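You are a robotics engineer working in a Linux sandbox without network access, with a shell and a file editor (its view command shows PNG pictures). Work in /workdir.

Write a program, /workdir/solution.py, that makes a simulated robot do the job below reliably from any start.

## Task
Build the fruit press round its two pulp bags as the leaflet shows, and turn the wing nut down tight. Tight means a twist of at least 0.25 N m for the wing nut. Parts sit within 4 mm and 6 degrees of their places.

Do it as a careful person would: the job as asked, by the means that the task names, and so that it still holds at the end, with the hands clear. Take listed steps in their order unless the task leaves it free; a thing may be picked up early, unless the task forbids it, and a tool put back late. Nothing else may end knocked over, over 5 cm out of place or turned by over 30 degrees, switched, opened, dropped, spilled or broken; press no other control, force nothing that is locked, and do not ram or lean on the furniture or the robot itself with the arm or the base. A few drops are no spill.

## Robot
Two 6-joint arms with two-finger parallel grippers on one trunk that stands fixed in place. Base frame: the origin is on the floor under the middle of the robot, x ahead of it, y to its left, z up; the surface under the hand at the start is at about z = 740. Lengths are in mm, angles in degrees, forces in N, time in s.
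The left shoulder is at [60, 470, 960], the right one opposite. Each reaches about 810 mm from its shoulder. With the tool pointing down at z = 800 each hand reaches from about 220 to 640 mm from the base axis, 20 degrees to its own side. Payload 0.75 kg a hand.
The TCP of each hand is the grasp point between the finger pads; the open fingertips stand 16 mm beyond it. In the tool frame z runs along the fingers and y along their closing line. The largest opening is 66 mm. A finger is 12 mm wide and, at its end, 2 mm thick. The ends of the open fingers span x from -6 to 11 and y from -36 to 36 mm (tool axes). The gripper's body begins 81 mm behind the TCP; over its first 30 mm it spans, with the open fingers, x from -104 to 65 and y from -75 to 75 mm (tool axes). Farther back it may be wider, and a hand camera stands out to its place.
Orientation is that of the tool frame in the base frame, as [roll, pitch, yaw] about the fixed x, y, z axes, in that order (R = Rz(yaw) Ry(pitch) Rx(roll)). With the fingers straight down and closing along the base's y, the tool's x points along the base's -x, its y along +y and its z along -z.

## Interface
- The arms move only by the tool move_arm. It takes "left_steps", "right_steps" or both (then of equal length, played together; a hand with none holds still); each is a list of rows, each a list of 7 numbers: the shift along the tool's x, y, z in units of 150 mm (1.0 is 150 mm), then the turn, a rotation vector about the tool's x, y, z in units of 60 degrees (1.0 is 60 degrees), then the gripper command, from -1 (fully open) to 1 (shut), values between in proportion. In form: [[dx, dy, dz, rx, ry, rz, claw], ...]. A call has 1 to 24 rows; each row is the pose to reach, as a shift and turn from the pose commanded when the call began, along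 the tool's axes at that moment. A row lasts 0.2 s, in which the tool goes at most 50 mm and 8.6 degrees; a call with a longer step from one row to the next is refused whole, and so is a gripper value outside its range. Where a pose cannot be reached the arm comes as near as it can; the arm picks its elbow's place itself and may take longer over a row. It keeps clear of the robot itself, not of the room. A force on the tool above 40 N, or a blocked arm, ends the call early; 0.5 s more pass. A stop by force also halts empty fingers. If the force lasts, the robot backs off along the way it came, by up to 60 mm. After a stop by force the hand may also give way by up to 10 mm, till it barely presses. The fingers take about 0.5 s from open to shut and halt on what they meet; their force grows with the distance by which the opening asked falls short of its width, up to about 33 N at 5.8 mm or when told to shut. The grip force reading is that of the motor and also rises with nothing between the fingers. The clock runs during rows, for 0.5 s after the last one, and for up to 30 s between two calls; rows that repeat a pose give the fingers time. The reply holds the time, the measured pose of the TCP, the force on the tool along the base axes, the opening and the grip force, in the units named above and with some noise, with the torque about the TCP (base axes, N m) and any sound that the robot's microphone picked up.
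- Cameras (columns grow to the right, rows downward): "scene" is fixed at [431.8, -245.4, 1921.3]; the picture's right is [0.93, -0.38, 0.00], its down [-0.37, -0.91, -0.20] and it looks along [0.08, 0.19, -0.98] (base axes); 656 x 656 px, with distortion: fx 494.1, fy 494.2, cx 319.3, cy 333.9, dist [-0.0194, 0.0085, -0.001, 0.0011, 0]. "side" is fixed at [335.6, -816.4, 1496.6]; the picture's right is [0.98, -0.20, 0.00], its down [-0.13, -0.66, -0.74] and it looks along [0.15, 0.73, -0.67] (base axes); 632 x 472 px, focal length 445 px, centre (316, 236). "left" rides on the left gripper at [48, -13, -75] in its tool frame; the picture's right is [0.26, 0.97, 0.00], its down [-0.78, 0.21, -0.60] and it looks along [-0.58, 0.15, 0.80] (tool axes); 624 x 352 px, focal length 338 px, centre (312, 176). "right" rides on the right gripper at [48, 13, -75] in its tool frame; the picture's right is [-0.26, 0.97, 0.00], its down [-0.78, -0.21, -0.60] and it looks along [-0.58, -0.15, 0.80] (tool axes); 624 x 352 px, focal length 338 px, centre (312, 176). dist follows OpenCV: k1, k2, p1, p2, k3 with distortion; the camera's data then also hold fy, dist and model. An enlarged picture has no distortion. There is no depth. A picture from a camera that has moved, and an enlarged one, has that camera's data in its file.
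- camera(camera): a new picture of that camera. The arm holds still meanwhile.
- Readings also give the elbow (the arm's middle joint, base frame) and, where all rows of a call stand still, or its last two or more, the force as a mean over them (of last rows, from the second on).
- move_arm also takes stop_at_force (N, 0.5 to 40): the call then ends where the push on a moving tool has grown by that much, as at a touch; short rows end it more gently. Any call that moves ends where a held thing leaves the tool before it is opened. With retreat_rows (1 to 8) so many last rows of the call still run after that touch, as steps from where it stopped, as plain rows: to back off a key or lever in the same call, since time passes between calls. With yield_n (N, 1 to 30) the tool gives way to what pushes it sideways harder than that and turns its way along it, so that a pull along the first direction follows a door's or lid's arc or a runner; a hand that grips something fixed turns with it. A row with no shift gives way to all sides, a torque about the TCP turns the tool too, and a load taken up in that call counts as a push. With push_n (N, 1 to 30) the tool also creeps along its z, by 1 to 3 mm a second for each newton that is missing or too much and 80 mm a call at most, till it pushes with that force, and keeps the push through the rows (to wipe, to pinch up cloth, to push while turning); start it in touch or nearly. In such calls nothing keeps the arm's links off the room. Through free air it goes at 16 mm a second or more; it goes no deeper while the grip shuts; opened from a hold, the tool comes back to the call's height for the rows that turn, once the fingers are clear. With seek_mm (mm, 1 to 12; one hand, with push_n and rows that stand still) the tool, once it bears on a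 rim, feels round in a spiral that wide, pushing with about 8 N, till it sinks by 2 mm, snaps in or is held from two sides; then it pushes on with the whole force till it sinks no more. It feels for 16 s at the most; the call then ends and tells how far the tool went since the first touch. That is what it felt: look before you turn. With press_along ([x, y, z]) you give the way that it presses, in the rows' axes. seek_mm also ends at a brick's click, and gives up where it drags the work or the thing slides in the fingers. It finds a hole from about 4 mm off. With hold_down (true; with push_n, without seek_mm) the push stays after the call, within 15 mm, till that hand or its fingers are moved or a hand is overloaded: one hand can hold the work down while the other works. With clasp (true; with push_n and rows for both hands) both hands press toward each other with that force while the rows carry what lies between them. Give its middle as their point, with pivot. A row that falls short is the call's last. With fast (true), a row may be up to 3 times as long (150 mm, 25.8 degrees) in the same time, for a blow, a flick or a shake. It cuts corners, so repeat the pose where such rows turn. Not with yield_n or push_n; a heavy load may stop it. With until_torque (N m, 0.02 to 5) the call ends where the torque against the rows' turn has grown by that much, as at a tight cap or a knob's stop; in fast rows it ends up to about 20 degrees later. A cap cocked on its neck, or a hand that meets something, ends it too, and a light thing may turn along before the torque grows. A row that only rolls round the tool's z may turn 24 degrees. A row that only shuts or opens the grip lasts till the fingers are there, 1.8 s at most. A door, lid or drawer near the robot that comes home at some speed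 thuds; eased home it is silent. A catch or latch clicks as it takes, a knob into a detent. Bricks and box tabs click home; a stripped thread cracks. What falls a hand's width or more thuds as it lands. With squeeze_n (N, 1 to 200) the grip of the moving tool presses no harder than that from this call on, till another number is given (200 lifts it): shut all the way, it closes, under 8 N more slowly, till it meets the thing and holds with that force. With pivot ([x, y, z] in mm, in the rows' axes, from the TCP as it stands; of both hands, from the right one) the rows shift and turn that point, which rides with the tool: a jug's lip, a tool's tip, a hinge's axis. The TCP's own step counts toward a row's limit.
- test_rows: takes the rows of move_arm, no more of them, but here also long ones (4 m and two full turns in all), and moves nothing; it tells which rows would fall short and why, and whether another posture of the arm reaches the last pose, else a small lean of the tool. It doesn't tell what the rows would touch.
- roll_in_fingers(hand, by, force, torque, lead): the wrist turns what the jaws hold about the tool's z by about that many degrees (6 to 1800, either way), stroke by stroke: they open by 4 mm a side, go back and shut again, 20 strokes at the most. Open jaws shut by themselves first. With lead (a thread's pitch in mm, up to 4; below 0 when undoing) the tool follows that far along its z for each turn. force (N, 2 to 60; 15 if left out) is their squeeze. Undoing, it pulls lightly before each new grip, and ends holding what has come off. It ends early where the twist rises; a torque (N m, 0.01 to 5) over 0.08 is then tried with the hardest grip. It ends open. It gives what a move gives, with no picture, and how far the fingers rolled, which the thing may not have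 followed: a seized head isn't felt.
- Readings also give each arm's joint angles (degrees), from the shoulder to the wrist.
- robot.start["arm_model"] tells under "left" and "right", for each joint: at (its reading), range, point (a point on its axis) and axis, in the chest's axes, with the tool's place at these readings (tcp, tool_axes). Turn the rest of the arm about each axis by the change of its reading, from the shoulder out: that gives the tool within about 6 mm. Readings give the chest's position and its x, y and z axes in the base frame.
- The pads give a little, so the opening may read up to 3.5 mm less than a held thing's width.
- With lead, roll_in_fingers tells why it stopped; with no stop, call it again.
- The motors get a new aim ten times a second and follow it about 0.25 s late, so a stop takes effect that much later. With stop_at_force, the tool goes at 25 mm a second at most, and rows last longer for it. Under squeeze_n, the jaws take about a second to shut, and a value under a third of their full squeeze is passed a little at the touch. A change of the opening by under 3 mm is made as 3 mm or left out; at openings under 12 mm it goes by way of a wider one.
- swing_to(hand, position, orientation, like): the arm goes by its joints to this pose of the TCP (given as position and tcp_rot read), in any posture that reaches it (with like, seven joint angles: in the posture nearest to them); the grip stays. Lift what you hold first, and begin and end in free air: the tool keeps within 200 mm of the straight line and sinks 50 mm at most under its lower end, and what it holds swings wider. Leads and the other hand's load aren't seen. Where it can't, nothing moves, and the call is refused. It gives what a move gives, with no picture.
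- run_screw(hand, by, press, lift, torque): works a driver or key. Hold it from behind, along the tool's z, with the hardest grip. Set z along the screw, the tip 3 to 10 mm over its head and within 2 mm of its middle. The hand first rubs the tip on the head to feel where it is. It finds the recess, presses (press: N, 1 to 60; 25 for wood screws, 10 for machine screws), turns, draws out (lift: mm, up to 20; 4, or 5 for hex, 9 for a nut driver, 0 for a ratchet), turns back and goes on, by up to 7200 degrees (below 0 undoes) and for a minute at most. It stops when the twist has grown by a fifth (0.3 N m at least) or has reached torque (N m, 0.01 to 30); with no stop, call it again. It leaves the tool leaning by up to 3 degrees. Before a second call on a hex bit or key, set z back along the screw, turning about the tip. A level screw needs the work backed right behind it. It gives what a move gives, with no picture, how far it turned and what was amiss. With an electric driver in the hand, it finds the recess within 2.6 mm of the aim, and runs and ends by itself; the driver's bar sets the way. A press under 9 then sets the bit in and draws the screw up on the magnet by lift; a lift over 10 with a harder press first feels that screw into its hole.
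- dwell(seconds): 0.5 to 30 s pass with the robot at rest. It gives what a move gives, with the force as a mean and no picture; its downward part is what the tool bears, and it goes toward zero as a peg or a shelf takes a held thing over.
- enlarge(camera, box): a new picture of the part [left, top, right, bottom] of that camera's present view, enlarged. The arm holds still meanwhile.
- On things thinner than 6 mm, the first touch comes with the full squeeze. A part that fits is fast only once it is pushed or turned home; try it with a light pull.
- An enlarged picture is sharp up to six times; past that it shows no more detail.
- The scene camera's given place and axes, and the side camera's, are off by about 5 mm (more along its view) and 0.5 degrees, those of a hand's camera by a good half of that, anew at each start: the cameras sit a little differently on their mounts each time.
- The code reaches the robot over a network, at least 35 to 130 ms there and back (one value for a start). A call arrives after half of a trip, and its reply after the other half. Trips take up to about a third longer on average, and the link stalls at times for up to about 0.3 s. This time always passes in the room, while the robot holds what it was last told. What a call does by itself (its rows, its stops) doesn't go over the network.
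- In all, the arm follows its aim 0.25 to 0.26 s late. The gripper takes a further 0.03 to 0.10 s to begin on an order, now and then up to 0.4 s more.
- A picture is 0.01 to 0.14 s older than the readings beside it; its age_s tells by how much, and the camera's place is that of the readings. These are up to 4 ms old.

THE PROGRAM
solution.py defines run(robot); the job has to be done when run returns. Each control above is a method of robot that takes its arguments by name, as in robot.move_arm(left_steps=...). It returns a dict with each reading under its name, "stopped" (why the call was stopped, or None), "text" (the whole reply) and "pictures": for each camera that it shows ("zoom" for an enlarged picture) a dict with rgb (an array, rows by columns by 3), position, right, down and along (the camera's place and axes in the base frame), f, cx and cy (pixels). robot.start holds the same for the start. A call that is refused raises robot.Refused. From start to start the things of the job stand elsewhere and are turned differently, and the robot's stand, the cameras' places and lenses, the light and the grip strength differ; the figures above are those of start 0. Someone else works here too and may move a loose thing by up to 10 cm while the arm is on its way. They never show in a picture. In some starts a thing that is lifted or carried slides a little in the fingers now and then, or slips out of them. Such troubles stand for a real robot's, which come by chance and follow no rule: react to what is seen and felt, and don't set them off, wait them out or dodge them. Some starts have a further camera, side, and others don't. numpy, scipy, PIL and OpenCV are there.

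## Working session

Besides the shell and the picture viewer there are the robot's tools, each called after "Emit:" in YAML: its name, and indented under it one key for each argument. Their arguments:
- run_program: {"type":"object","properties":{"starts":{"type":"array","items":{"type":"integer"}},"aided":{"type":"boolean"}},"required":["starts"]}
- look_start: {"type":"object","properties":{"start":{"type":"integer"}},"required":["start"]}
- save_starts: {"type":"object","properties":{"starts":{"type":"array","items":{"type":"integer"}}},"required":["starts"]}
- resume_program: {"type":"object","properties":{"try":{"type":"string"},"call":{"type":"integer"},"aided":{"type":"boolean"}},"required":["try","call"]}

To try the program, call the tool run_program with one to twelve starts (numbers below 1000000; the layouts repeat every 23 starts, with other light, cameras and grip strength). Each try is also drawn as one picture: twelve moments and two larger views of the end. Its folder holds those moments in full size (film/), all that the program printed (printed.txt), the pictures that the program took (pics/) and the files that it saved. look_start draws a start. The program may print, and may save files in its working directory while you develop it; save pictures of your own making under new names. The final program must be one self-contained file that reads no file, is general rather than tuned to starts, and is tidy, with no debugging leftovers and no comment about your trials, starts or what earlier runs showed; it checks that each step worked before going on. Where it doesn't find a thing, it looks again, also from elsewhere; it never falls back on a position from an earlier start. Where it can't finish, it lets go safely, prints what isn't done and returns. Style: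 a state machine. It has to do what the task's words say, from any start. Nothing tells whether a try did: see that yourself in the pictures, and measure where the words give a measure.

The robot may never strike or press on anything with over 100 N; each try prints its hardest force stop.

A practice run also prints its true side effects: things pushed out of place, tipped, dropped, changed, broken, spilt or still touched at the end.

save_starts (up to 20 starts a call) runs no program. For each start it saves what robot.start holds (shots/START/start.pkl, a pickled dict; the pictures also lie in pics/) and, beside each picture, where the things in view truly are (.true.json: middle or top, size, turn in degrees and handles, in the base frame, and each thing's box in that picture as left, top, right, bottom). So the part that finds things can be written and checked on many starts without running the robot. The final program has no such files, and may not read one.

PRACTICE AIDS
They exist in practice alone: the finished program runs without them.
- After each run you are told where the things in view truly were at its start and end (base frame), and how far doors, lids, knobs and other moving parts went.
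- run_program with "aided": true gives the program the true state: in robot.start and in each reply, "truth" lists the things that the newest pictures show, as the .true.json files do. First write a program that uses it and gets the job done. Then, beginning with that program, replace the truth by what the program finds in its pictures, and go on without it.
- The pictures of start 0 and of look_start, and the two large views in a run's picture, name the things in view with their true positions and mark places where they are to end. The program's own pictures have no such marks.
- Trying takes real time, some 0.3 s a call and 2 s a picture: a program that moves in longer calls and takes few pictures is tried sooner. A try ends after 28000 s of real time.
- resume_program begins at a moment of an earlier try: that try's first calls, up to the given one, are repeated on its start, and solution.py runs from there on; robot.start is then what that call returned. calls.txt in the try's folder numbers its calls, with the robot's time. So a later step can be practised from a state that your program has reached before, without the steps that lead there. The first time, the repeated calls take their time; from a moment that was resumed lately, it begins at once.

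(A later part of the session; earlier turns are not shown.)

Emit:
run_program:
  starts: [507,530,523,524,510,519,528,514,520,511,522,521]

```text
start 507: the program ran to its end; ended at 2687 s after 1904 calls; force stops 0; side effects: none; picture: runs/032_start507/film.png
truly, at the start (base frame, mm): spindle sleeve middle [405.0, -125.0, 792.0], turned -90.0 degrees; stave middle [633.0, 531.0, 745.0], turned -12.0 degrees; stave middle [419.0, 357.0, 812.0], turned -45.0 degrees; stave middle [637.0, 383.0, 802.0], turned 0.0 degrees; stave middle [381.0, 76.0, 757.0], turned 46.0 degrees; stave middle [490.0, 400.0, 767.0], turned -177.0 degrees; stave middle [681.0, 326.0, 757.0], turned 178.0 degrees; stave middle [679.0, 174.0, 757.0], turned -166.0 degrees; stave middle [379.0, 348.0, 757.0], turned -21.0 degrees; stave middle [585.0, 431.0, 757.0], turned 174.0 degrees; stave middle [496.0, 429.0, 757.0], turned 2.0 degrees; top hoop middle [444.0, 234.0, 761.0], turned -179.0 degrees; pulp bag middle [677.0, -175.0, 795.0], turned 139.0 degrees; half-round board middle [560.0, -165.0, 763.0], turned -90.0 degrees; press block middle [694.0, -264.0, 762.0], turned -159.0 degrees; pulp bag middle [540.0, -446.0, 760.0], turned -134.0 degrees
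truly, at the end (base frame, mm): spindle sleeve middle [569.0, 30.0, 858.0], turned -158.0 degrees; stave middle [536.0, 77.0, 852.0], turned -54.0 degrees; stave middle [625.0, 48.0, 852.0], turned -162.0 degrees; stave middle [569.0, 89.0, 852.0], turned -90.0 degrees; stave middle [604.0, 77.0, 852.0], turned 54.0 degrees; stave middle [625.0, 12.0, 852.0], turned 162.0 degrees; stave middle [514.0, 49.0, 852.0], turned -18.0 degrees; stave middle [514.0, 12.0, 852.0], turned 18.0 degrees; stave middle [570.0, -28.0, 852.0], turned 89.0 degrees; stave middle [535.0, -16.0, 852.0], turned -126.0 degrees; stave middle [604.0, -17.0, 852.0], turned -54.0 degrees; top hoop middle [569.0, 31.0, 906.0], turned 52.0 degrees; pulp bag middle [599.0, 30.0, 861.0], turned -90.0 degrees; half-round board middle [570.0, 62.0, 915.0], turned -1.0 degrees; press block middle [547.0, 29.0, 938.0], turned -91.0 degrees; pulp bag middle [537.0, 31.0, 861.0], turned -91.0 degrees
PICK: the stave does not come up: the left arm stopped: stopped in row 7 (left hand): the held thing left the tool; the commanded pose is now the measured one
EXAMINE: the left arm stopped: stopped in row 12 (left hand): the held thing left the tool; the commanded pose is now the measured one
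HAND_OVER: the left hand did not get hold of the board
The press is built and the wing nut is tight.
time 2687 calls 1901 pics 699 cpu 619

start 530: the program ran to its end; ended at 2510 s after 1784 calls; force stops 0; side effects: none; picture: runs/032_start530/film.png
truly, at the start (base frame, mm): spindle sleeve middle [405.0, -125.0, 792.0], turned -90.0 degrees; stave middle [633.0, 531.0, 745.0], turned -12.0 degrees; stave middle [419.0, 357.0, 812.0], turned -45.0 degrees; stave middle [637.0, 383.0, 802.0], turned 0.0 degrees; stave middle [381.0, 76.0, 757.0], turned 46.0 degrees; stave middle [490.0, 400.0, 767.0], turned -177.0 degrees; stave middle [681.0, 326.0, 757.0], turned 178.0 degrees; stave middle [679.0, 174.0, 757.0], turned -166.0 degrees; stave middle [379.0, 348.0, 757.0], turned -21.0 degrees; stave middle [585.0, 431.0, 757.0], turned 174.0 degrees; stave middle [496.0, 429.0, 757.0], turned 2.0 degrees; top hoop middle [444.0, 234.0, 761.0], turned -179.0 degrees; pulp bag middle [677.0, -175.0, 795.0], turned 139.0 degrees; half-round board middle [560.0, -165.0, 763.0], turned -90.0 degrees; press block middle [694.0, -264.0, 762.0], turned -159.0 degrees; pulp bag middle [540.0, -446.0, 760.0], turned -134.0 degrees
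truly, at the end (base frame, mm): spindle sleeve middle [570.0, 31.0, 858.0], turned 111.0 degrees; stave middle [536.0, -16.0, 852.0], turned -126.0 degrees; stave middle [624.0, 48.0, 852.0], turned -162.0 degrees; stave middle [604.0, -16.0, 852.0], turned -54.0 degrees; stave middle [604.0, 78.0, 852.0], turned 54.0 degrees; stave middle [625.0, 13.0, 852.0], turned 162.0 degrees; stave middle [515.0, 48.0, 852.0], turned -18.0 degrees; stave middle [515.0, 13.0, 852.0], turned 18.0 degrees; stave middle [569.0, -27.0, 852.0], turned -90.0 degrees; stave middle [536.0, 78.0, 852.0], turned -54.0 degrees; stave middle [569.0, 89.0, 852.0], turned -90.0 degrees; top hoop middle [569.0, 30.0, 905.0], turned 68.0 degrees; pulp bag middle [601.0, 31.0, 861.0], turned -90.0 degrees; half-round board middle [570.0, 61.0, 915.0], turned -1.0 degrees; press block middle [550.0, 31.0, 938.0], turned -91.0 degrees; pulp bag middle [539.0, 30.0, 861.0], turned -90.0 degrees
The press is built and the wing nut is tight.
time 2510 calls 1781 pics 658 cpu 535

start 523: the program ran to its end; ended at 1850 s after 1429 calls; force stops 0; side effects: none; picture: runs/032_start523/film.png
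truly, at the start (base frame, mm): spindle sleeve middle [355.0, -175.0, 792.0], turned -90.0 degrees; stave middle [545.0, 312.0, 812.0], turned -104.0 degrees; stave middle [348.0, 58.0, 757.0], turned 171.0 degrees; stave middle [530.0, 247.0, 781.0], turned -56.0 degrees; stave middle [400.0, 177.0, 776.0], turned -86.0 degrees; stave middle [641.0, 206.0, 754.0], turned -180.0 degrees; stave middle [476.0, 120.0, 757.0], turned 171.0 degrees; stave middle [620.0, 420.0, 755.0], turned -90.0 degrees; stave middle [455.0, 331.0, 757.0], turned 171.0 degrees; stave middle [336.0, 106.0, 757.0], turned 133.0 degrees; stave middle [644.0, 368.0, 800.0], turned -5.0 degrees; top hoop middle [395.0, 230.0, 761.0], turned -90.0 degrees; pulp bag middle [647.0, -193.0, 793.0], turned 11.0 degrees; half-round board middle [518.0, -248.0, 763.0], turned 84.0 degrees; press block middle [340.0, -107.0, 764.0], turned -52.0 degrees; pulp bag middle [620.0, -342.0, 795.0], turned 175.0 degrees
truly, at the end (base frame, mm): spindle sleeve middle [520.0, -19.0, 858.0], turned 163.0 degrees; stave middle [575.0, -1.0, 852.0], turned -162.0 degrees; stave middle [520.0, -77.0, 852.0], turned 89.0 degrees; stave middle [554.0, -66.0, 852.0], turned -55.0 degrees; stave middle [575.0, -37.0, 852.0], turned -18.0 degrees; stave middle [464.0, -37.0, 852.0], turned -162.0 degrees; stave middle [465.0, -1.0, 852.0], turned -18.0 degrees; stave middle [520.0, 39.0, 852.0], turned -90.0 degrees; stave middle [486.0, 28.0, 852.0], turned -54.0 degrees; stave middle [486.0, -66.0, 852.0], turned 54.0 degrees; stave middle [554.0, 28.0, 852.0], turned 54.0 degrees; top hoop middle [519.0, -21.0, 905.0], turned -179.0 degrees; pulp bag middle [490.0, -21.0, 861.0], turned 90.0 degrees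; half-round board middle [521.0, 10.0, 915.0], turned 1.0 degrees; press block middle [500.0, -19.0, 938.0], turned -91.0 degrees; pulp bag middle [549.0, -20.0, 861.0], turned -90.0 degrees
The press is built and the wing nut is tight.
time 1850 calls 1428 pics 553 cpu 313

start 524: the program ran to its end; ended at 1938 s after 1466 calls; force stops 0; side effects: none; picture: runs/032_start524/film.png
truly, at the start (base frame, mm): spindle sleeve middle [355.0, -175.0, 792.0], turned -90.0 degrees; stave middle [405.0, 366.0, 757.0], turned 172.0 degrees; stave middle [597.0, 81.0, 765.0], turned 111.0 degrees; stave middle [622.0, 119.0, 757.0], turned 111.0 degrees; stave middle [516.0, 302.0, 767.0], turned -93.0 degrees; stave middle [396.0, -149.0, 757.0], turned 172.0 degrees; stave middle [572.0, 417.0, 800.0], turned -95.0 degrees; stave middle [522.0, 126.0, 772.0], turned 83.0 degrees; stave middle [536.0, 376.0, 757.0], turned 172.0 degrees; stave middle [631.0, 177.0, 812.0], turned 110.0 degrees; stave middle [337.0, 85.0, 757.0], turned 172.0 degrees; top hoop middle [395.0, 230.0, 761.0], turned -90.0 degrees; pulp bag middle [595.0, -215.0, 795.0], turned -90.0 degrees; half-round board middle [510.0, -215.0, 763.0], turned -90.0 degrees; press block middle [394.0, -243.0, 764.0], turned -124.0 degrees; pulp bag middle [618.0, -404.0, 795.0], turned -120.0 degrees
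truly, at the end (base frame, mm): spindle sleeve middle [511.0, -24.0, 858.0], turned 119.0 degrees; stave middle [470.0, -66.0, 852.0], turned -134.0 degrees; stave middle [458.0, 1.0, 852.0], turned -26.0 degrees; stave middle [454.0, -35.0, 852.0], turned 10.0 degrees; stave middle [551.0, 17.0, 852.0], turned 46.0 degrees; stave middle [503.0, -82.0, 852.0], turned -98.0 degrees; stave middle [538.0, -76.0, 852.0], turned -62.0 degrees; stave middle [568.0, -14.0, 852.0], turned -170.0 degrees; stave middle [483.0, 26.0, 852.0], turned -62.0 degrees; stave middle [563.0, -50.0, 852.0], turned -26.0 degrees; stave middle [519.0, 33.0, 852.0], turned -98.0 degrees; top hoop middle [511.0, -24.0, 905.0], turned 163.0 degrees; pulp bag middle [541.0, -29.0, 861.0], turned -97.0 degrees; half-round board middle [515.0, 4.0, 915.0], turned -7.0 degrees; press block middle [530.0, -27.0, 938.0], turned -98.0 degrees; pulp bag middle [482.0, -23.0, 861.0], turned -97.0 degrees
PUT: the stave has moved in the hand
PICK: the bag does not come up: the right arm stopped: stopped in row 5 (right hand): the held thing left the tool; the commanded pose is now the measured one
HAND_OVER: the left arm finds no way to the other hand
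PICK: the block does not come up: the right arm stopped: stopped in row 7 (right hand): the held thing left the tool; the commanded pose is now the measured one
The press is built and the wing nut is tight.
time 1938 calls 1464 pics 556 cpu 234

start 510: the program ran to its end; ended at 2713 s after 1904 calls; force stops 0; side effects: press stave1 on the floor; picture: runs/032_start510/film.png
truly, at the start (base frame, mm): spindle sleeve middle [355.0, -175.0, 792.0], turned -90.0 degrees; stave middle [601.0, 107.0, 757.0], turned -175.0 degrees; stave middle [296.0, 111.0, 752.0], turned 0.0 degrees; stave middle [525.0, 217.0, 812.0], turned -111.0 degrees; stave middle [432.0, 168.0, 757.0], turned 174.0 degrees; stave middle [340.0, 135.0, 757.0], turned 174.0 degrees; stave middle [696.0, 422.0, 745.0], turned -63.0 degrees; stave middle [644.0, 86.0, 800.0], turned 174.0 degrees; stave middle [584.0, 422.0, 755.0], turned 90.0 degrees; stave middle [561.0, 150.0, 812.0], turned -22.0 degrees; stave middle [708.0, 298.0, 745.0], turned 161.0 degrees; top hoop middle [388.0, 308.0, 761.0], turned -124.0 degrees; pulp bag middle [624.0, -213.0, 795.0], turned 114.0 degrees; half-round board middle [325.0, -51.0, 763.0], turned -165.0 degrees; press block middle [322.0, -119.0, 764.0], turned -173.0 degrees; pulp bag middle [696.0, -335.0, 760.0], turned 99.0 degrees
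truly, at the end (base frame, mm): spindle sleeve middle [520.0, -20.0, 858.0], turned 103.0 degrees; stave middle [465.0, -2.0, 852.0], turned -18.0 degrees; stave middle [181.0, 295.0, 5.0], turned 12.0 degrees; stave middle [554.0, 27.0, 852.0], turned -126.0 degrees; stave middle [520.0, 38.0, 852.0], turned -90.0 degrees; stave middle [520.0, -78.0, 852.0], turned 90.0 degrees; stave middle [486.0, -67.0, 852.0], turned 54.0 degrees; stave middle [575.0, -38.0, 852.0], turned 162.0 degrees; stave middle [554.0, -67.0, 852.0], turned 126.0 degrees; stave middle [575.0, -2.0, 852.0], turned 19.0 degrees; stave middle [486.0, 27.0, 852.0], turned 126.0 degrees; top hoop middle [388.0, 308.0, 761.0], turned -124.0 degrees; pulp bag middle [624.0, -213.0, 795.0], turned 114.0 degrees; half-round board middle [325.0, -51.0, 763.0], turned -165.0 degrees; press block middle [322.0, -119.0, 764.0], turned -173.0 degrees; pulp bag middle [696.0, -335.0, 760.0], turned 99.0 degrees
PICK: the stave is not where it was
PICK: the stave does not come up: the left arm stopped: stopped in row 6 (left hand): the held thing left the tool; the commanded pose is now the measured one
PICK: the left hand did not get hold of the stave
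CHOOSE: no stave is in view
NUDGE: the stave is not where it was
CHOOSE: no stave is in view
CHOOSE: no stave is in view
CHOOSE: no stave is in view
CHOOSE: no stave is in view
CHOOSE: no stave is in view
CHOOSE: no stave is in view
CHOOSE: no stave is in view
CHOOSE: no stave is in view
CHOOSE: no stave is in view
CHOOSE: no stave is in view
CHOOSE: no stave is in view
CHOOSE: no stave is in view
CHOOSE: no stave is in view
CHOOSE: no stave is in view
PICK: the stave is not where it was
CHOOSE: no stave is in view
CHOOSE: no stave is in view
cut off
time 2713 calls 1902 pics 762 cpu 653

start 519: the program ran to its end; ended at 1898 s after 1368 calls; force stops 0; side effects: none; picture: runs/032_start519/film.png
truly, at the start (base frame, mm): spindle sleeve middle [405.0, -75.0, 792.0], turned -90.0 degrees; stave middle [682.0, 258.0, 812.0], turned 113.0 degrees; stave middle [392.0, 169.0, 757.0], turned -164.0 degrees; stave middle [480.0, 272.0, 776.0], turned 122.0 degrees; stave middle [617.0, 493.0, 757.0], turned -136.0 degrees; stave middle [443.0, 451.0, 757.0], turned 174.0 degrees; stave middle [549.0, 592.0, 755.0], turned -177.0 degrees; stave middle [663.0, 442.0, 800.0], turned 93.0 degrees; stave middle [588.0, 256.0, 781.0], turned 135.0 degrees; stave middle [489.0, 212.0, 757.0], turned 174.0 degrees; stave middle [529.0, 452.0, 757.0], turned 175.0 degrees; top hoop middle [445.0, 330.0, 761.0], turned -90.0 degrees; pulp bag middle [657.0, -137.0, 795.0], turned -29.0 degrees; half-round board middle [410.0, -362.0, 759.0], turned 180.0 degrees; press block middle [373.0, 21.0, 764.0], turned -146.0 degrees; pulp bag middle [499.0, -227.0, 795.0], turned 17.0 degrees
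truly, at the end (base frame, mm): spindle sleeve middle [571.0, 80.0, 858.0], turned 115.0 degrees; stave middle [604.0, 33.0, 852.0], turned 126.0 degrees; stave middle [536.0, 127.0, 852.0], turned -54.0 degrees; stave middle [570.0, 22.0, 852.0], turned 90.0 degrees; stave middle [516.0, 98.0, 852.0], turned -18.0 degrees; stave middle [536.0, 33.0, 852.0], turned -126.0 degrees; stave middle [605.0, 127.0, 852.0], turned -126.0 degrees; stave middle [570.0, 138.0, 852.0], turned 90.0 degrees; stave middle [626.0, 98.0, 852.0], turned 18.0 degrees; stave middle [515.0, 62.0, 852.0], turned -162.0 degrees; stave middle [626.0, 62.0, 852.0], turned -18.0 degrees; top hoop middle [570.0, 80.0, 905.0], turned 157.0 degrees; pulp bag middle [541.0, 81.0, 861.0], turned 90.0 degrees; half-round board middle [570.0, 49.0, 915.0], turned 0.0 degrees; press block middle [549.0, 80.0, 938.0], turned 90.0 degrees; pulp bag middle [601.0, 81.0, 861.0], turned 90.0 degrees
PICK: the stave is not where it was
PICK: the board is not where it was
The press is built and the wing nut is tight.
time 1898 calls 1364 pics 514 cpu 206

start 528: the program ran to its end; ended at 2059 s after 1636 calls; force stops 0; side effects: none; picture: runs/032_start528/film.png
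truly, at the start (base frame, mm): spindle sleeve middle [355.0, -75.0, 792.0], turned -90.0 degrees; stave middle [496.0, 477.0, 757.0], turned 172.0 degrees; stave middle [518.0, 435.0, 802.0], turned 90.0 degrees; stave middle [551.0, 210.0, 757.0], turned 172.0 degrees; stave middle [387.0, 221.0, 757.0], turned 172.0 degrees; stave middle [339.0, 211.0, 757.0], turned 172.0 degrees; stave middle [645.0, 446.0, 752.0], turned -180.0 degrees; stave middle [570.0, 517.0, 756.0], turned -90.0 degrees; stave middle [563.0, 351.0, 812.0], turned -46.0 degrees; stave middle [529.0, 275.0, 767.0], turned -88.0 degrees; stave middle [426.0, 251.0, 812.0], turned -58.0 degrees; top hoop middle [370.0, 395.0, 761.0], turned -69.0 degrees; pulp bag middle [595.0, -115.0, 795.0], turned -90.0 degrees; half-round board middle [510.0, -115.0, 763.0], turned -90.0 degrees; press block middle [316.0, -198.0, 764.0], turned -167.0 degrees; pulp bag middle [623.0, -321.0, 795.0], turned 76.0 degrees
truly, at the end (base frame, mm): spindle sleeve middle [521.0, 80.0, 858.0], turned -174.0 degrees; stave middle [520.0, 23.0, 852.0], turned 90.0 degrees; stave middle [486.0, 34.0, 852.0], turned 54.0 degrees; stave middle [464.0, 63.0, 852.0], turned -162.0 degrees; stave middle [520.0, 138.0, 852.0], turned -90.0 degrees; stave middle [486.0, 128.0, 852.0], turned -54.0 degrees; stave middle [465.0, 99.0, 852.0], turned -18.0 degrees; stave middle [554.0, 33.0, 852.0], turned -54.0 degrees; stave middle [576.0, 63.0, 852.0], turned -18.0 degrees; stave middle [576.0, 99.0, 852.0], turned 18.0 degrees; stave middle [554.0, 127.0, 852.0], turned 54.0 degrees; top hoop middle [521.0, 80.0, 906.0], turned 165.0 degrees; pulp bag middle [491.0, 78.0, 861.0], turned -91.0 degrees; half-round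 board middle [522.0, 111.0, 915.0], turned -2.0 degrees; press block middle [542.0, 79.0, 938.0], turned 87.0 degrees; pulp bag middle [554.0, 81.0, 861.0], turned 90.0 degrees
PICK: the sleeve does not come up: the right arm stopped: stopped in row 5 (right hand): the held thing left the tool; the commanded pose is now the measured one
PICK: the stave is not where it was
PUT: the stave does not go into its place
The press is built and the wing nut is tight.
time 2059 calls 1635 pics 619 cpu 286

start 514: the program ran to its end; ended at 1895 s after 1407 calls; force stops 0; side effects: none; picture: runs/032_start514/film.png
truly, at the start (base frame, mm): spindle sleeve middle [355.0, -75.0, 792.0], turned -90.0 degrees; stave middle [490.0, 516.0, 756.0], turned -90.0 degrees; stave middle [360.0, 194.0, 757.0], turned 170.0 degrees; stave middle [407.0, 430.0, 812.0], turned -27.0 degrees; stave middle [586.0, 261.0, 781.0], turned 113.0 degrees; stave middle [589.0, 434.0, 801.0], turned 90.0 degrees; stave middle [625.0, 447.0, 757.0], turned -172.0 degrees; stave middle [452.0, 458.0, 757.0], turned 171.0 degrees; stave middle [631.0, 531.0, 745.0], turned -98.0 degrees; stave middle [619.0, -53.0, 757.0], turned 171.0 degrees; stave middle [528.0, 592.0, 755.0], turned -179.0 degrees; top hoop middle [395.0, 330.0, 761.0], turned -90.0 degrees; pulp bag middle [607.0, -134.0, 795.0], turned 44.0 degrees; half-round board middle [455.0, -147.0, 763.0], turned 175.0 degrees; press block middle [321.0, 26.0, 764.0], turned 60.0 degrees; pulp bag middle [652.0, -234.0, 792.0], turned 167.0 degrees
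truly, at the end (base frame, mm): spindle sleeve middle [520.0, 80.0, 858.0], turned 103.0 degrees; stave middle [554.0, 33.0, 852.0], turned -54.0 degrees; stave middle [486.0, 127.0, 852.0], turned 126.0 degrees; stave middle [554.0, 127.0, 852.0], turned -126.0 degrees; stave middle [576.0, 98.0, 852.0], turned 18.0 degrees; stave middle [575.0, 62.0, 852.0], turned -18.0 degrees; stave middle [465.0, 98.0, 852.0], turned -18.0 degrees; stave middle [520.0, 22.0, 852.0], turned -90.0 degrees; stave middle [486.0, 33.0, 852.0], turned 54.0 degrees; stave middle [465.0, 62.0, 852.0], turned 18.0 degrees; stave middle [520.0, 138.0, 852.0], turned 90.0 degrees; top hoop middle [520.0, 81.0, 905.0], turned -163.0 degrees; pulp bag middle [549.0, 78.0, 861.0], turned 92.0 degrees; half-round board middle [520.0, 50.0, 915.0], turned 0.0 degrees; press block middle [542.0, 80.0, 938.0], turned 90.0 degrees; pulp bag middle [490.0, 80.0, 861.0], turned -91.0 degrees
PUT: the stave has moved in the hand
PICK: the stave is not where it was
The press is built and the wing nut is tight.
time 1894 calls 1403 pics 535 cpu 218

start 520: the program ran to its end; ended at 1748 s after 1333 calls; force stops 0; side effects: none; picture: runs/032_start520/film.png
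truly, at the start (base frame, mm): spindle sleeve middle [355.0, -75.0, 792.0], turned -90.0 degrees; stave middle [559.0, 543.0, 753.0], turned -90.0 degrees; stave middle [332.0, 288.0, 757.0], turned 5.0 degrees; stave middle [427.0, 345.0, 764.0], turned 132.0 degrees; stave middle [721.0, 349.0, 745.0], turned 86.0 degrees; stave middle [363.0, 21.0, 757.0], turned 167.0 degrees; stave middle [462.0, 330.0, 757.0], turned -44.0 degrees; stave middle [654.0, 428.0, 745.0], turned -151.0 degrees; stave middle [475.0, 260.0, 771.0], turned -152.0 degrees; stave middle [634.0, 229.0, 757.0], turned 177.0 degrees; stave middle [340.0, 202.0, 757.0], turned 27.0 degrees; top hoop middle [337.0, 396.0, 761.0], turned -9.0 degrees; pulp bag middle [629.0, -164.0, 795.0], turned 146.0 degrees; half-round board middle [510.0, -115.0, 763.0], turned -90.0 degrees; press block middle [402.0, -204.0, 764.0], turned 168.0 degrees; pulp bag middle [631.0, -291.0, 795.0], turned -17.0 degrees
truly, at the end (base frame, mm): spindle sleeve middle [520.0, 80.0, 858.0], turned 79.0 degrees; stave middle [575.0, 62.0, 852.0], turned 162.0 degrees; stave middle [520.0, 138.0, 852.0], turned -90.0 degrees; stave middle [486.0, 127.0, 852.0], turned 126.0 degrees; stave middle [520.0, 22.0, 852.0], turned -90.0 degrees; stave middle [554.0, 127.0, 852.0], turned 54.0 degrees; stave middle [486.0, 33.0, 852.0], turned -126.0 degrees; stave middle [465.0, 62.0, 852.0], turned 18.0 degrees; stave middle [576.0, 99.0, 852.0], turned -162.0 degrees; stave middle [465.0, 98.0, 852.0], turned 161.0 degrees; stave middle [554.0, 34.0, 852.0], turned 126.0 degrees; top hoop middle [520.0, 81.0, 905.0], turned 176.0 degrees; pulp bag middle [487.0, 79.0, 861.0], turned -91.0 degrees; half-round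 board middle [520.0, 110.0, 915.0], turned -1.0 degrees; press block middle [500.0, 81.0, 938.0], turned 90.0 degrees; pulp bag middle [554.0, 80.0, 861.0], turned 89.0 degrees
HAND_OVER: the stave has moved in the hand
The press is built and the wing nut is tight.
time 1748 calls 1330 pics 494 cpu 199

start 511: the program ran to its end; ended at 1941 s after 1509 calls; force stops 0; side effects: none; picture: runs/032_start511/film.png
truly, at the start (base frame, mm): spindle sleeve middle [405.0, -225.0, 792.0], turned -90.0 degrees; stave middle [532.0, 369.0, 755.0], turned -90.0 degrees; stave middle [633.0, 406.0, 757.0], turned -90.0 degrees; stave middle [575.0, 323.0, 757.0], turned 130.0 degrees; stave middle [448.0, 278.0, 757.0], turned -156.0 degrees; stave middle [374.0, -9.0, 757.0], turned 13.0 degrees; stave middle [580.0, 147.0, 781.0], turned -94.0 degrees; stave middle [446.0, 359.0, 757.0], turned -90.0 degrees; stave middle [394.0, 56.0, 757.0], turned 14.0 degrees; stave middle [656.0, 358.0, 758.0], turned -90.0 degrees; stave middle [525.0, 65.0, 757.0], turned 171.0 degrees; top hoop middle [445.0, 180.0, 761.0], turned -90.0 degrees; pulp bag middle [662.0, -282.0, 795.0], turned 5.0 degrees; half-round board middle [560.0, -265.0, 763.0], turned -90.0 degrees; press block middle [496.0, -232.0, 764.0], turned 99.0 degrees; pulp bag middle [699.0, -444.0, 793.0], turned 30.0 degrees
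truly, at the end (base frame, mm): spindle sleeve middle [569.0, -70.0, 858.0], turned 50.0 degrees; stave middle [604.0, -117.0, 852.0], turned -54.0 degrees; stave middle [625.0, -88.0, 852.0], turned 162.0 degrees; stave middle [536.0, -117.0, 852.0], turned -126.0 degrees; stave middle [515.0, -52.0, 852.0], turned -18.0 degrees; stave middle [604.0, -24.0, 852.0], turned -126.0 degrees; stave middle [570.0, -12.0, 852.0], turned -90.0 degrees; stave middle [536.0, -23.0, 852.0], turned -54.0 degrees; stave middle [625.0, -53.0, 852.0], turned 18.0 degrees; stave middle [570.0, -128.0, 852.0], turned 90.0 degrees; stave middle [514.0, -89.0, 852.0], turned -162.0 degrees; top hoop middle [570.0, -70.0, 905.0], turned -36.0 degrees; pulp bag middle [537.0, -71.0, 861.0], turned 92.0 degrees; half-round board middle [569.0, -101.0, 915.0], turned 180.0 degrees; press block middle [590.0, -71.0, 938.0], turned 89.0 degrees; pulp bag middle [600.0, -69.0, 861.0], turned -90.0 degrees
PICK: the stave is not where it was
PUT: the block has moved in the hand
The press is built and the wing nut is tight.
time 1941 calls 1507 pics 567 cpu 223

start 522: the program ran to its end; ended at 2004 s after 1430 calls; force stops 0; side effects: none; picture: runs/032_start522/film.png
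truly, at the start (base frame, mm): spindle sleeve middle [355.0, -175.0, 792.0], turned -90.0 degrees; stave middle [433.0, 329.0, 757.0], turned 170.0 degrees; stave middle [703.0, 229.0, 745.0], turned -167.0 degrees; stave middle [362.0, -12.0, 757.0], turned 169.0 degrees; stave middle [728.0, 350.0, 745.0], turned 23.0 degrees; stave middle [371.0, 71.0, 757.0], turned 170.0 degrees; stave middle [704.0, 180.0, 745.0], turned -175.0 degrees; stave middle [477.0, 125.0, 757.0], turned 170.0 degrees; stave middle [472.0, 389.0, 757.0], turned -140.0 degrees; stave middle [584.0, 363.0, 757.0], turned 174.0 degrees; stave middle [330.0, 24.0, 757.0], turned 7.0 degrees; top hoop middle [356.0, 209.0, 761.0], turned 102.0 degrees; pulp bag middle [606.0, -232.0, 795.0], turned -167.0 degrees; half-round board middle [510.0, -215.0, 763.0], turned -90.0 degrees; press block middle [545.0, -380.0, 764.0], turned -46.0 degrees; pulp bag middle [686.0, -291.0, 760.0], turned -45.0 degrees
truly, at the end (base frame, mm): spindle sleeve middle [520.0, -20.0, 858.0], turned 121.0 degrees; stave middle [555.0, -66.0, 852.0], turned -54.0 degrees; stave middle [487.0, 27.0, 852.0], turned 126.0 degrees; stave middle [465.0, -37.0, 852.0], turned 18.0 degrees; stave middle [486.0, -66.0, 852.0], turned -126.0 degrees; stave middle [555.0, 27.0, 852.0], turned 54.0 degrees; stave middle [465.0, -1.0, 852.0], turned 162.0 degrees; stave middle [576.0, -2.0, 852.0], turned -162.0 degrees; stave middle [520.0, 38.0, 852.0], turned -90.0 degrees; stave middle [520.0, -77.0, 852.0], turned -90.0 degrees; stave middle [576.0, -37.0, 852.0], turned 162.0 degrees; top hoop middle [520.0, -19.0, 905.0], turned -101.0 degrees; pulp bag middle [550.0, -21.0, 861.0], turned -91.0 degrees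; half-round board middle [519.0, 10.0, 915.0], turned -2.0 degrees; press block middle [543.0, -20.0, 938.0], turned 89.0 degrees; pulp bag middle [490.0, -18.0, 861.0], turned 89.0 degrees
PICK: the right arm finds no way to its work
The press is built and the wing nut is tight.
time 2004 calls 1425 pics 549 cpu 213

start 521: the program ran to its end; ended at 1791 s after 1332 calls; force stops 0; side effects: none; picture: runs/032_start521/film.png
truly, at the start (base frame, mm): spindle sleeve middle [355.0, -175.0, 792.0], turned -90.0 degrees; stave middle [530.0, 332.0, 781.0], turned -78.0 degrees; stave middle [456.0, 430.0, 759.0], turned 143.0 degrees; stave middle [706.0, 341.0, 745.0], turned -136.0 degrees; stave middle [540.0, 111.0, 757.0], turned 172.0 degrees; stave middle [482.0, 208.0, 767.0], turned -13.0 degrees; stave middle [476.0, 230.0, 757.0], turned 165.0 degrees; stave middle [651.0, 160.0, 751.0], turned 177.0 degrees; stave middle [450.0, 340.0, 757.0], turned -42.0 degrees; stave middle [512.0, 491.0, 745.0], turned 171.0 degrees; stave middle [622.0, 212.0, 812.0], turned -56.0 degrees; top hoop middle [344.0, 222.0, 761.0], turned -105.0 degrees; pulp bag middle [446.0, -257.0, 795.0], turned 102.0 degrees; half-round board middle [510.0, -215.0, 763.0], turned -90.0 degrees; press block middle [337.0, -122.0, 764.0], turned 26.0 degrees; pulp bag middle [634.0, -380.0, 795.0], turned -112.0 degrees
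truly, at the end (base frame, mm): spindle sleeve middle [520.0, -20.0, 858.0], turned 92.0 degrees; stave middle [575.0, -38.0, 852.0], turned 162.0 degrees; stave middle [554.0, 27.0, 852.0], turned 54.0 degrees; stave middle [485.0, -67.0, 852.0], turned 54.0 degrees; stave middle [464.0, -2.0, 852.0], turned -18.0 degrees; stave middle [520.0, -78.0, 852.0], turned 90.0 degrees; stave middle [486.0, 27.0, 852.0], turned -54.0 degrees; stave middle [465.0, -38.0, 852.0], turned 18.0 degrees; stave middle [520.0, 38.0, 852.0], turned -90.0 degrees; stave middle [554.0, -67.0, 852.0], turned 126.0 degrees; stave middle [575.0, -2.0, 852.0], turned -162.0 degrees; top hoop middle [520.0, -19.0, 905.0], turned -34.0 degrees; pulp bag middle [489.0, -21.0, 861.0], turned 89.0 degrees; half-round board middle [518.0, -51.0, 915.0], turned 180.0 degrees; press block middle [497.0, -20.0, 938.0], turned 90.0 degrees; pulp bag middle [550.0, -23.0, 861.0], turned -90.0 degrees
PUT: the stave does not show clearly in the hand
PICK: a pose is out of the left arm's reach
The press is built and the wing nut is tight.
time 1791 calls 1327 pics 521 cpu 288
```

```bash
cd /workdir; W=190 ./st 32 510 | grep -av "HAND_OVER\|PUT \|EXAMINE" | head -50; for s in 507 530 523 524 519 528 514 520 511 522 521; do echo $s $(grep -a "TWISTED" runs/032_start$s/log.txt | tail -3 | cut -d' ' -f6- | tr '\n' '|') $(grep -a "NUT asked" runs/032_start$s/log.txt | tail -1 | cut -d' ' -f5-) $(grep -a "PRESS MOVED" runs/032_start$s/log.txt | tail -1 | cut -d' ' -f4-); done
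```

```text
5s c3 SURVEY sleeve 
72s c58 PICK sleeve[-165 -155 792] right w19 pad[0 0 31] dir[0.0,-0.0,-1.0] q[43 22 104 8 51 -69] then left score 9.2 skew 0
142s c90 REFUSED swing_to it found no way there; nothing moved
176s c120 PICK stave[41 170 812] left w10 pad[0 0 -0] dir[-0.27,-0.71,-0.64] q[19 66 39 46 84 -105] then None score 17.2 skew 0
231s c164 PICK stave[124 106 800] left w30 pad[0 0 52] dir[0.94,-0.09,-0.34] q[45 56 65 77 -35 -67] then right score 17.1 skew 0
280s c200 PICK stave[5 237 812] left w10 pad[0 0 0] dir[0.88,-0.33,-0.34] q[35 37 121 13 -48 -9] then None score 15.0 skew 0
322s c239 PICK stave[65 442 755] left w30 pad[0 0 -42] dir[0.03,-0.16,-0.99] q[-1 48 75 7 57 -92] then right score 12.1 skew 0
398s c302 PICK stave[-88 188 757] left w30 pad[3 -0 53] dir[0.34,0.36,-0.87] q[58 46 81 -37 65 120] then None score 12.9 skew 0
436s c338 PICK stave[-180 155 757] right w30 pad[3 -0 53] dir[-0.01,0.5,-0.87] q[56 50 71 36 34 -49] then None score 11.2 skew 0
479s c374 PICK stave[177 442 745] left w30 pad[3 -0 53] dir[0.16,0.09,-0.98] q[11 58 54 -12 61 -142] then None score 11.6 skew 0
492s c381 PRINT PICK: the stave is not where it was
493s c382 SURVEY stave 
532s c411 PICK stave[189 318 745] left w30 pad[3 0 -53] dir[0.18,-0.03,-0.98] q[16 63 45 -5 62 169] then None score 10.1 skew 0
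556s c423 REFUSED swing_to it found no way there; nothing moved
582s c449 PICK stave[218 410 745] left w30 pad[3 -0 53] dir[0.34,0.11,-0.93] q[15 62 48 -18 53 -133] then right score 6.7 skew 0
661s c511 PICK stave[81 127 757] left w30 pad[2 0 -50] dir[0.64,-0.08,-0.77] q[37 63 51 -37 36 50] then right score 10.1 skew 26
763s c578 NUDGE side stave[-223 131 752] left tip[-223 59 752] dir[-0.5,-0.22,-0.84] stroke[-28 91 0] to[-229 218 754] score 6.6
803s c595 SURVEY stave 
834s c623 NUDGE side stave[-245 228 745] left tip[-253 156 745] dir[-0.47,-0.27,-0.84] stroke[-22 123 0] to[-237 338 753] score 3.6
876s c642 SURVEY stave 
900s c668 PICK stave[-240 321 745] left w30 pad[3 -0 41] dir[-0.32,-0.39,-0.86] q[27 26 129 41 44 -140] then right score 4.1 skew 26
925s c677 STOPPED row 6 (left hand): the held thing left the tool
926s c678 PRINT PICK: the stave does not come up: the left arm stopped: stopped in row 6 (left hand): the held thing left the tool
927s c679 SURVEY stave 
996s c736 PICK stave[-245 312 750] left w30 pad[0 -0 52] dir[-0.46,-0.37,-0.81] q[29 29 123 38 53 -135] then right score 3.2 skew 29
1036s c744 PRINT PICK: the left hand did not get hold of the stave
1039s c746 SURVEY stave 
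1069s c773 SURVEY stave 
1142s c828 PRINT CHOOSE: no stave is in view
1159s c829 SURVEY stave 
1223s c884 NUDGE side stave[-1 331 810] left tip[-19 333 765] dir[0.41,0.35,-0.84] stroke[40 -3 -0] to[38 328 812] score 6.1
1250s c890 PRINT NUDGE: the stave is not where it was
1251s c891 SURVEY stave 
1277s c917 SURVEY stave 
1349s c972 PRINT CHOOSE: no stave is in view
1367s c973 SURVEY stave 
1429s c1028 PRINT CHOOSE: no stave is in view
1449s c1029 SURVEY stave 
1509s c1084 PRINT CHOOSE: no stave is in view
1529s c1085 SURVEY stave 
1594s c1140 PRINT CHOOSE: no stave is in view
1609s c1141 SURVEY stave 
1672s c1196 PRINT CHOOSE: no stave is in view
1693s c1197 SURVEY stave 
1756s c1252 PRINT CHOOSE: no stave is in view
1773s c1253 SURVEY stave 
1836s c1308 PRINT CHOOSE: no stave is in view
1853s c1309 SURVEY stave 
1913s c1364 PRINT CHOOSE: no stave is in view
1931s c1365 SURVEY stave 
507 41 snug False tight False|37 snug False tight False|11 snug True tight True| asked 34 went 11 z 975.67 yaw -3 gap -0.68
530 37 snug False tight False|35 snug False tight False|16 snug True tight True| asked 39 went 16 z 975.88 yaw -2 gap -0.47 PRESS MOVED to [-0.7 0.5 0.2]
523 39 snug False tight False|24 snug True tight False|3 snug True tight True| asked 25 went 3 z 976.03 yaw -179 gap -0.89 PRESS MOVED to [-0.1 0.7 -0.2]
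524 1 snug True tight False|1 snug True tight False|1 snug True tight True| asked 21 went 1 z 976.72 yaw 144 gap 0.00 PRESS MOVED to [-9.4 -4.5 -7.6]
519 18 snug False tight False|20 snug False tight False|58 snug True tight True| asked 67 went 58 z 976.38 yaw -30 gap -0.03
528 45 snug False tight False|24 snug True tight False|12 snug True tight True| asked 47 went 12 z 975.89 yaw 153 gap -0.46
514 37 snug False tight False|20 snug True tight False|3 snug True tight True| asked 25 went 3 z 976.38 yaw -151 gap -0.18
520 40 snug False tight False|37 snug False tight False|14 snug True tight True| asked 36 went 14 z 976.00 yaw -5 gap -0.37
511 30 snug False tight False|11 snug True tight False|5 snug True tight True| asked 16 went 5 z 976.54 yaw 136 gap 0.01
522 46 snug False tight False|18 snug True tight False|7 snug True tight True| asked 30 went 7 z 976.02 yaw -180 gap -0.33
521 30 snug True tight False|46 snug False tight False|8 snug True tight True| asked 34 went 8 z 976.27 yaw 54 gap -0.08
```

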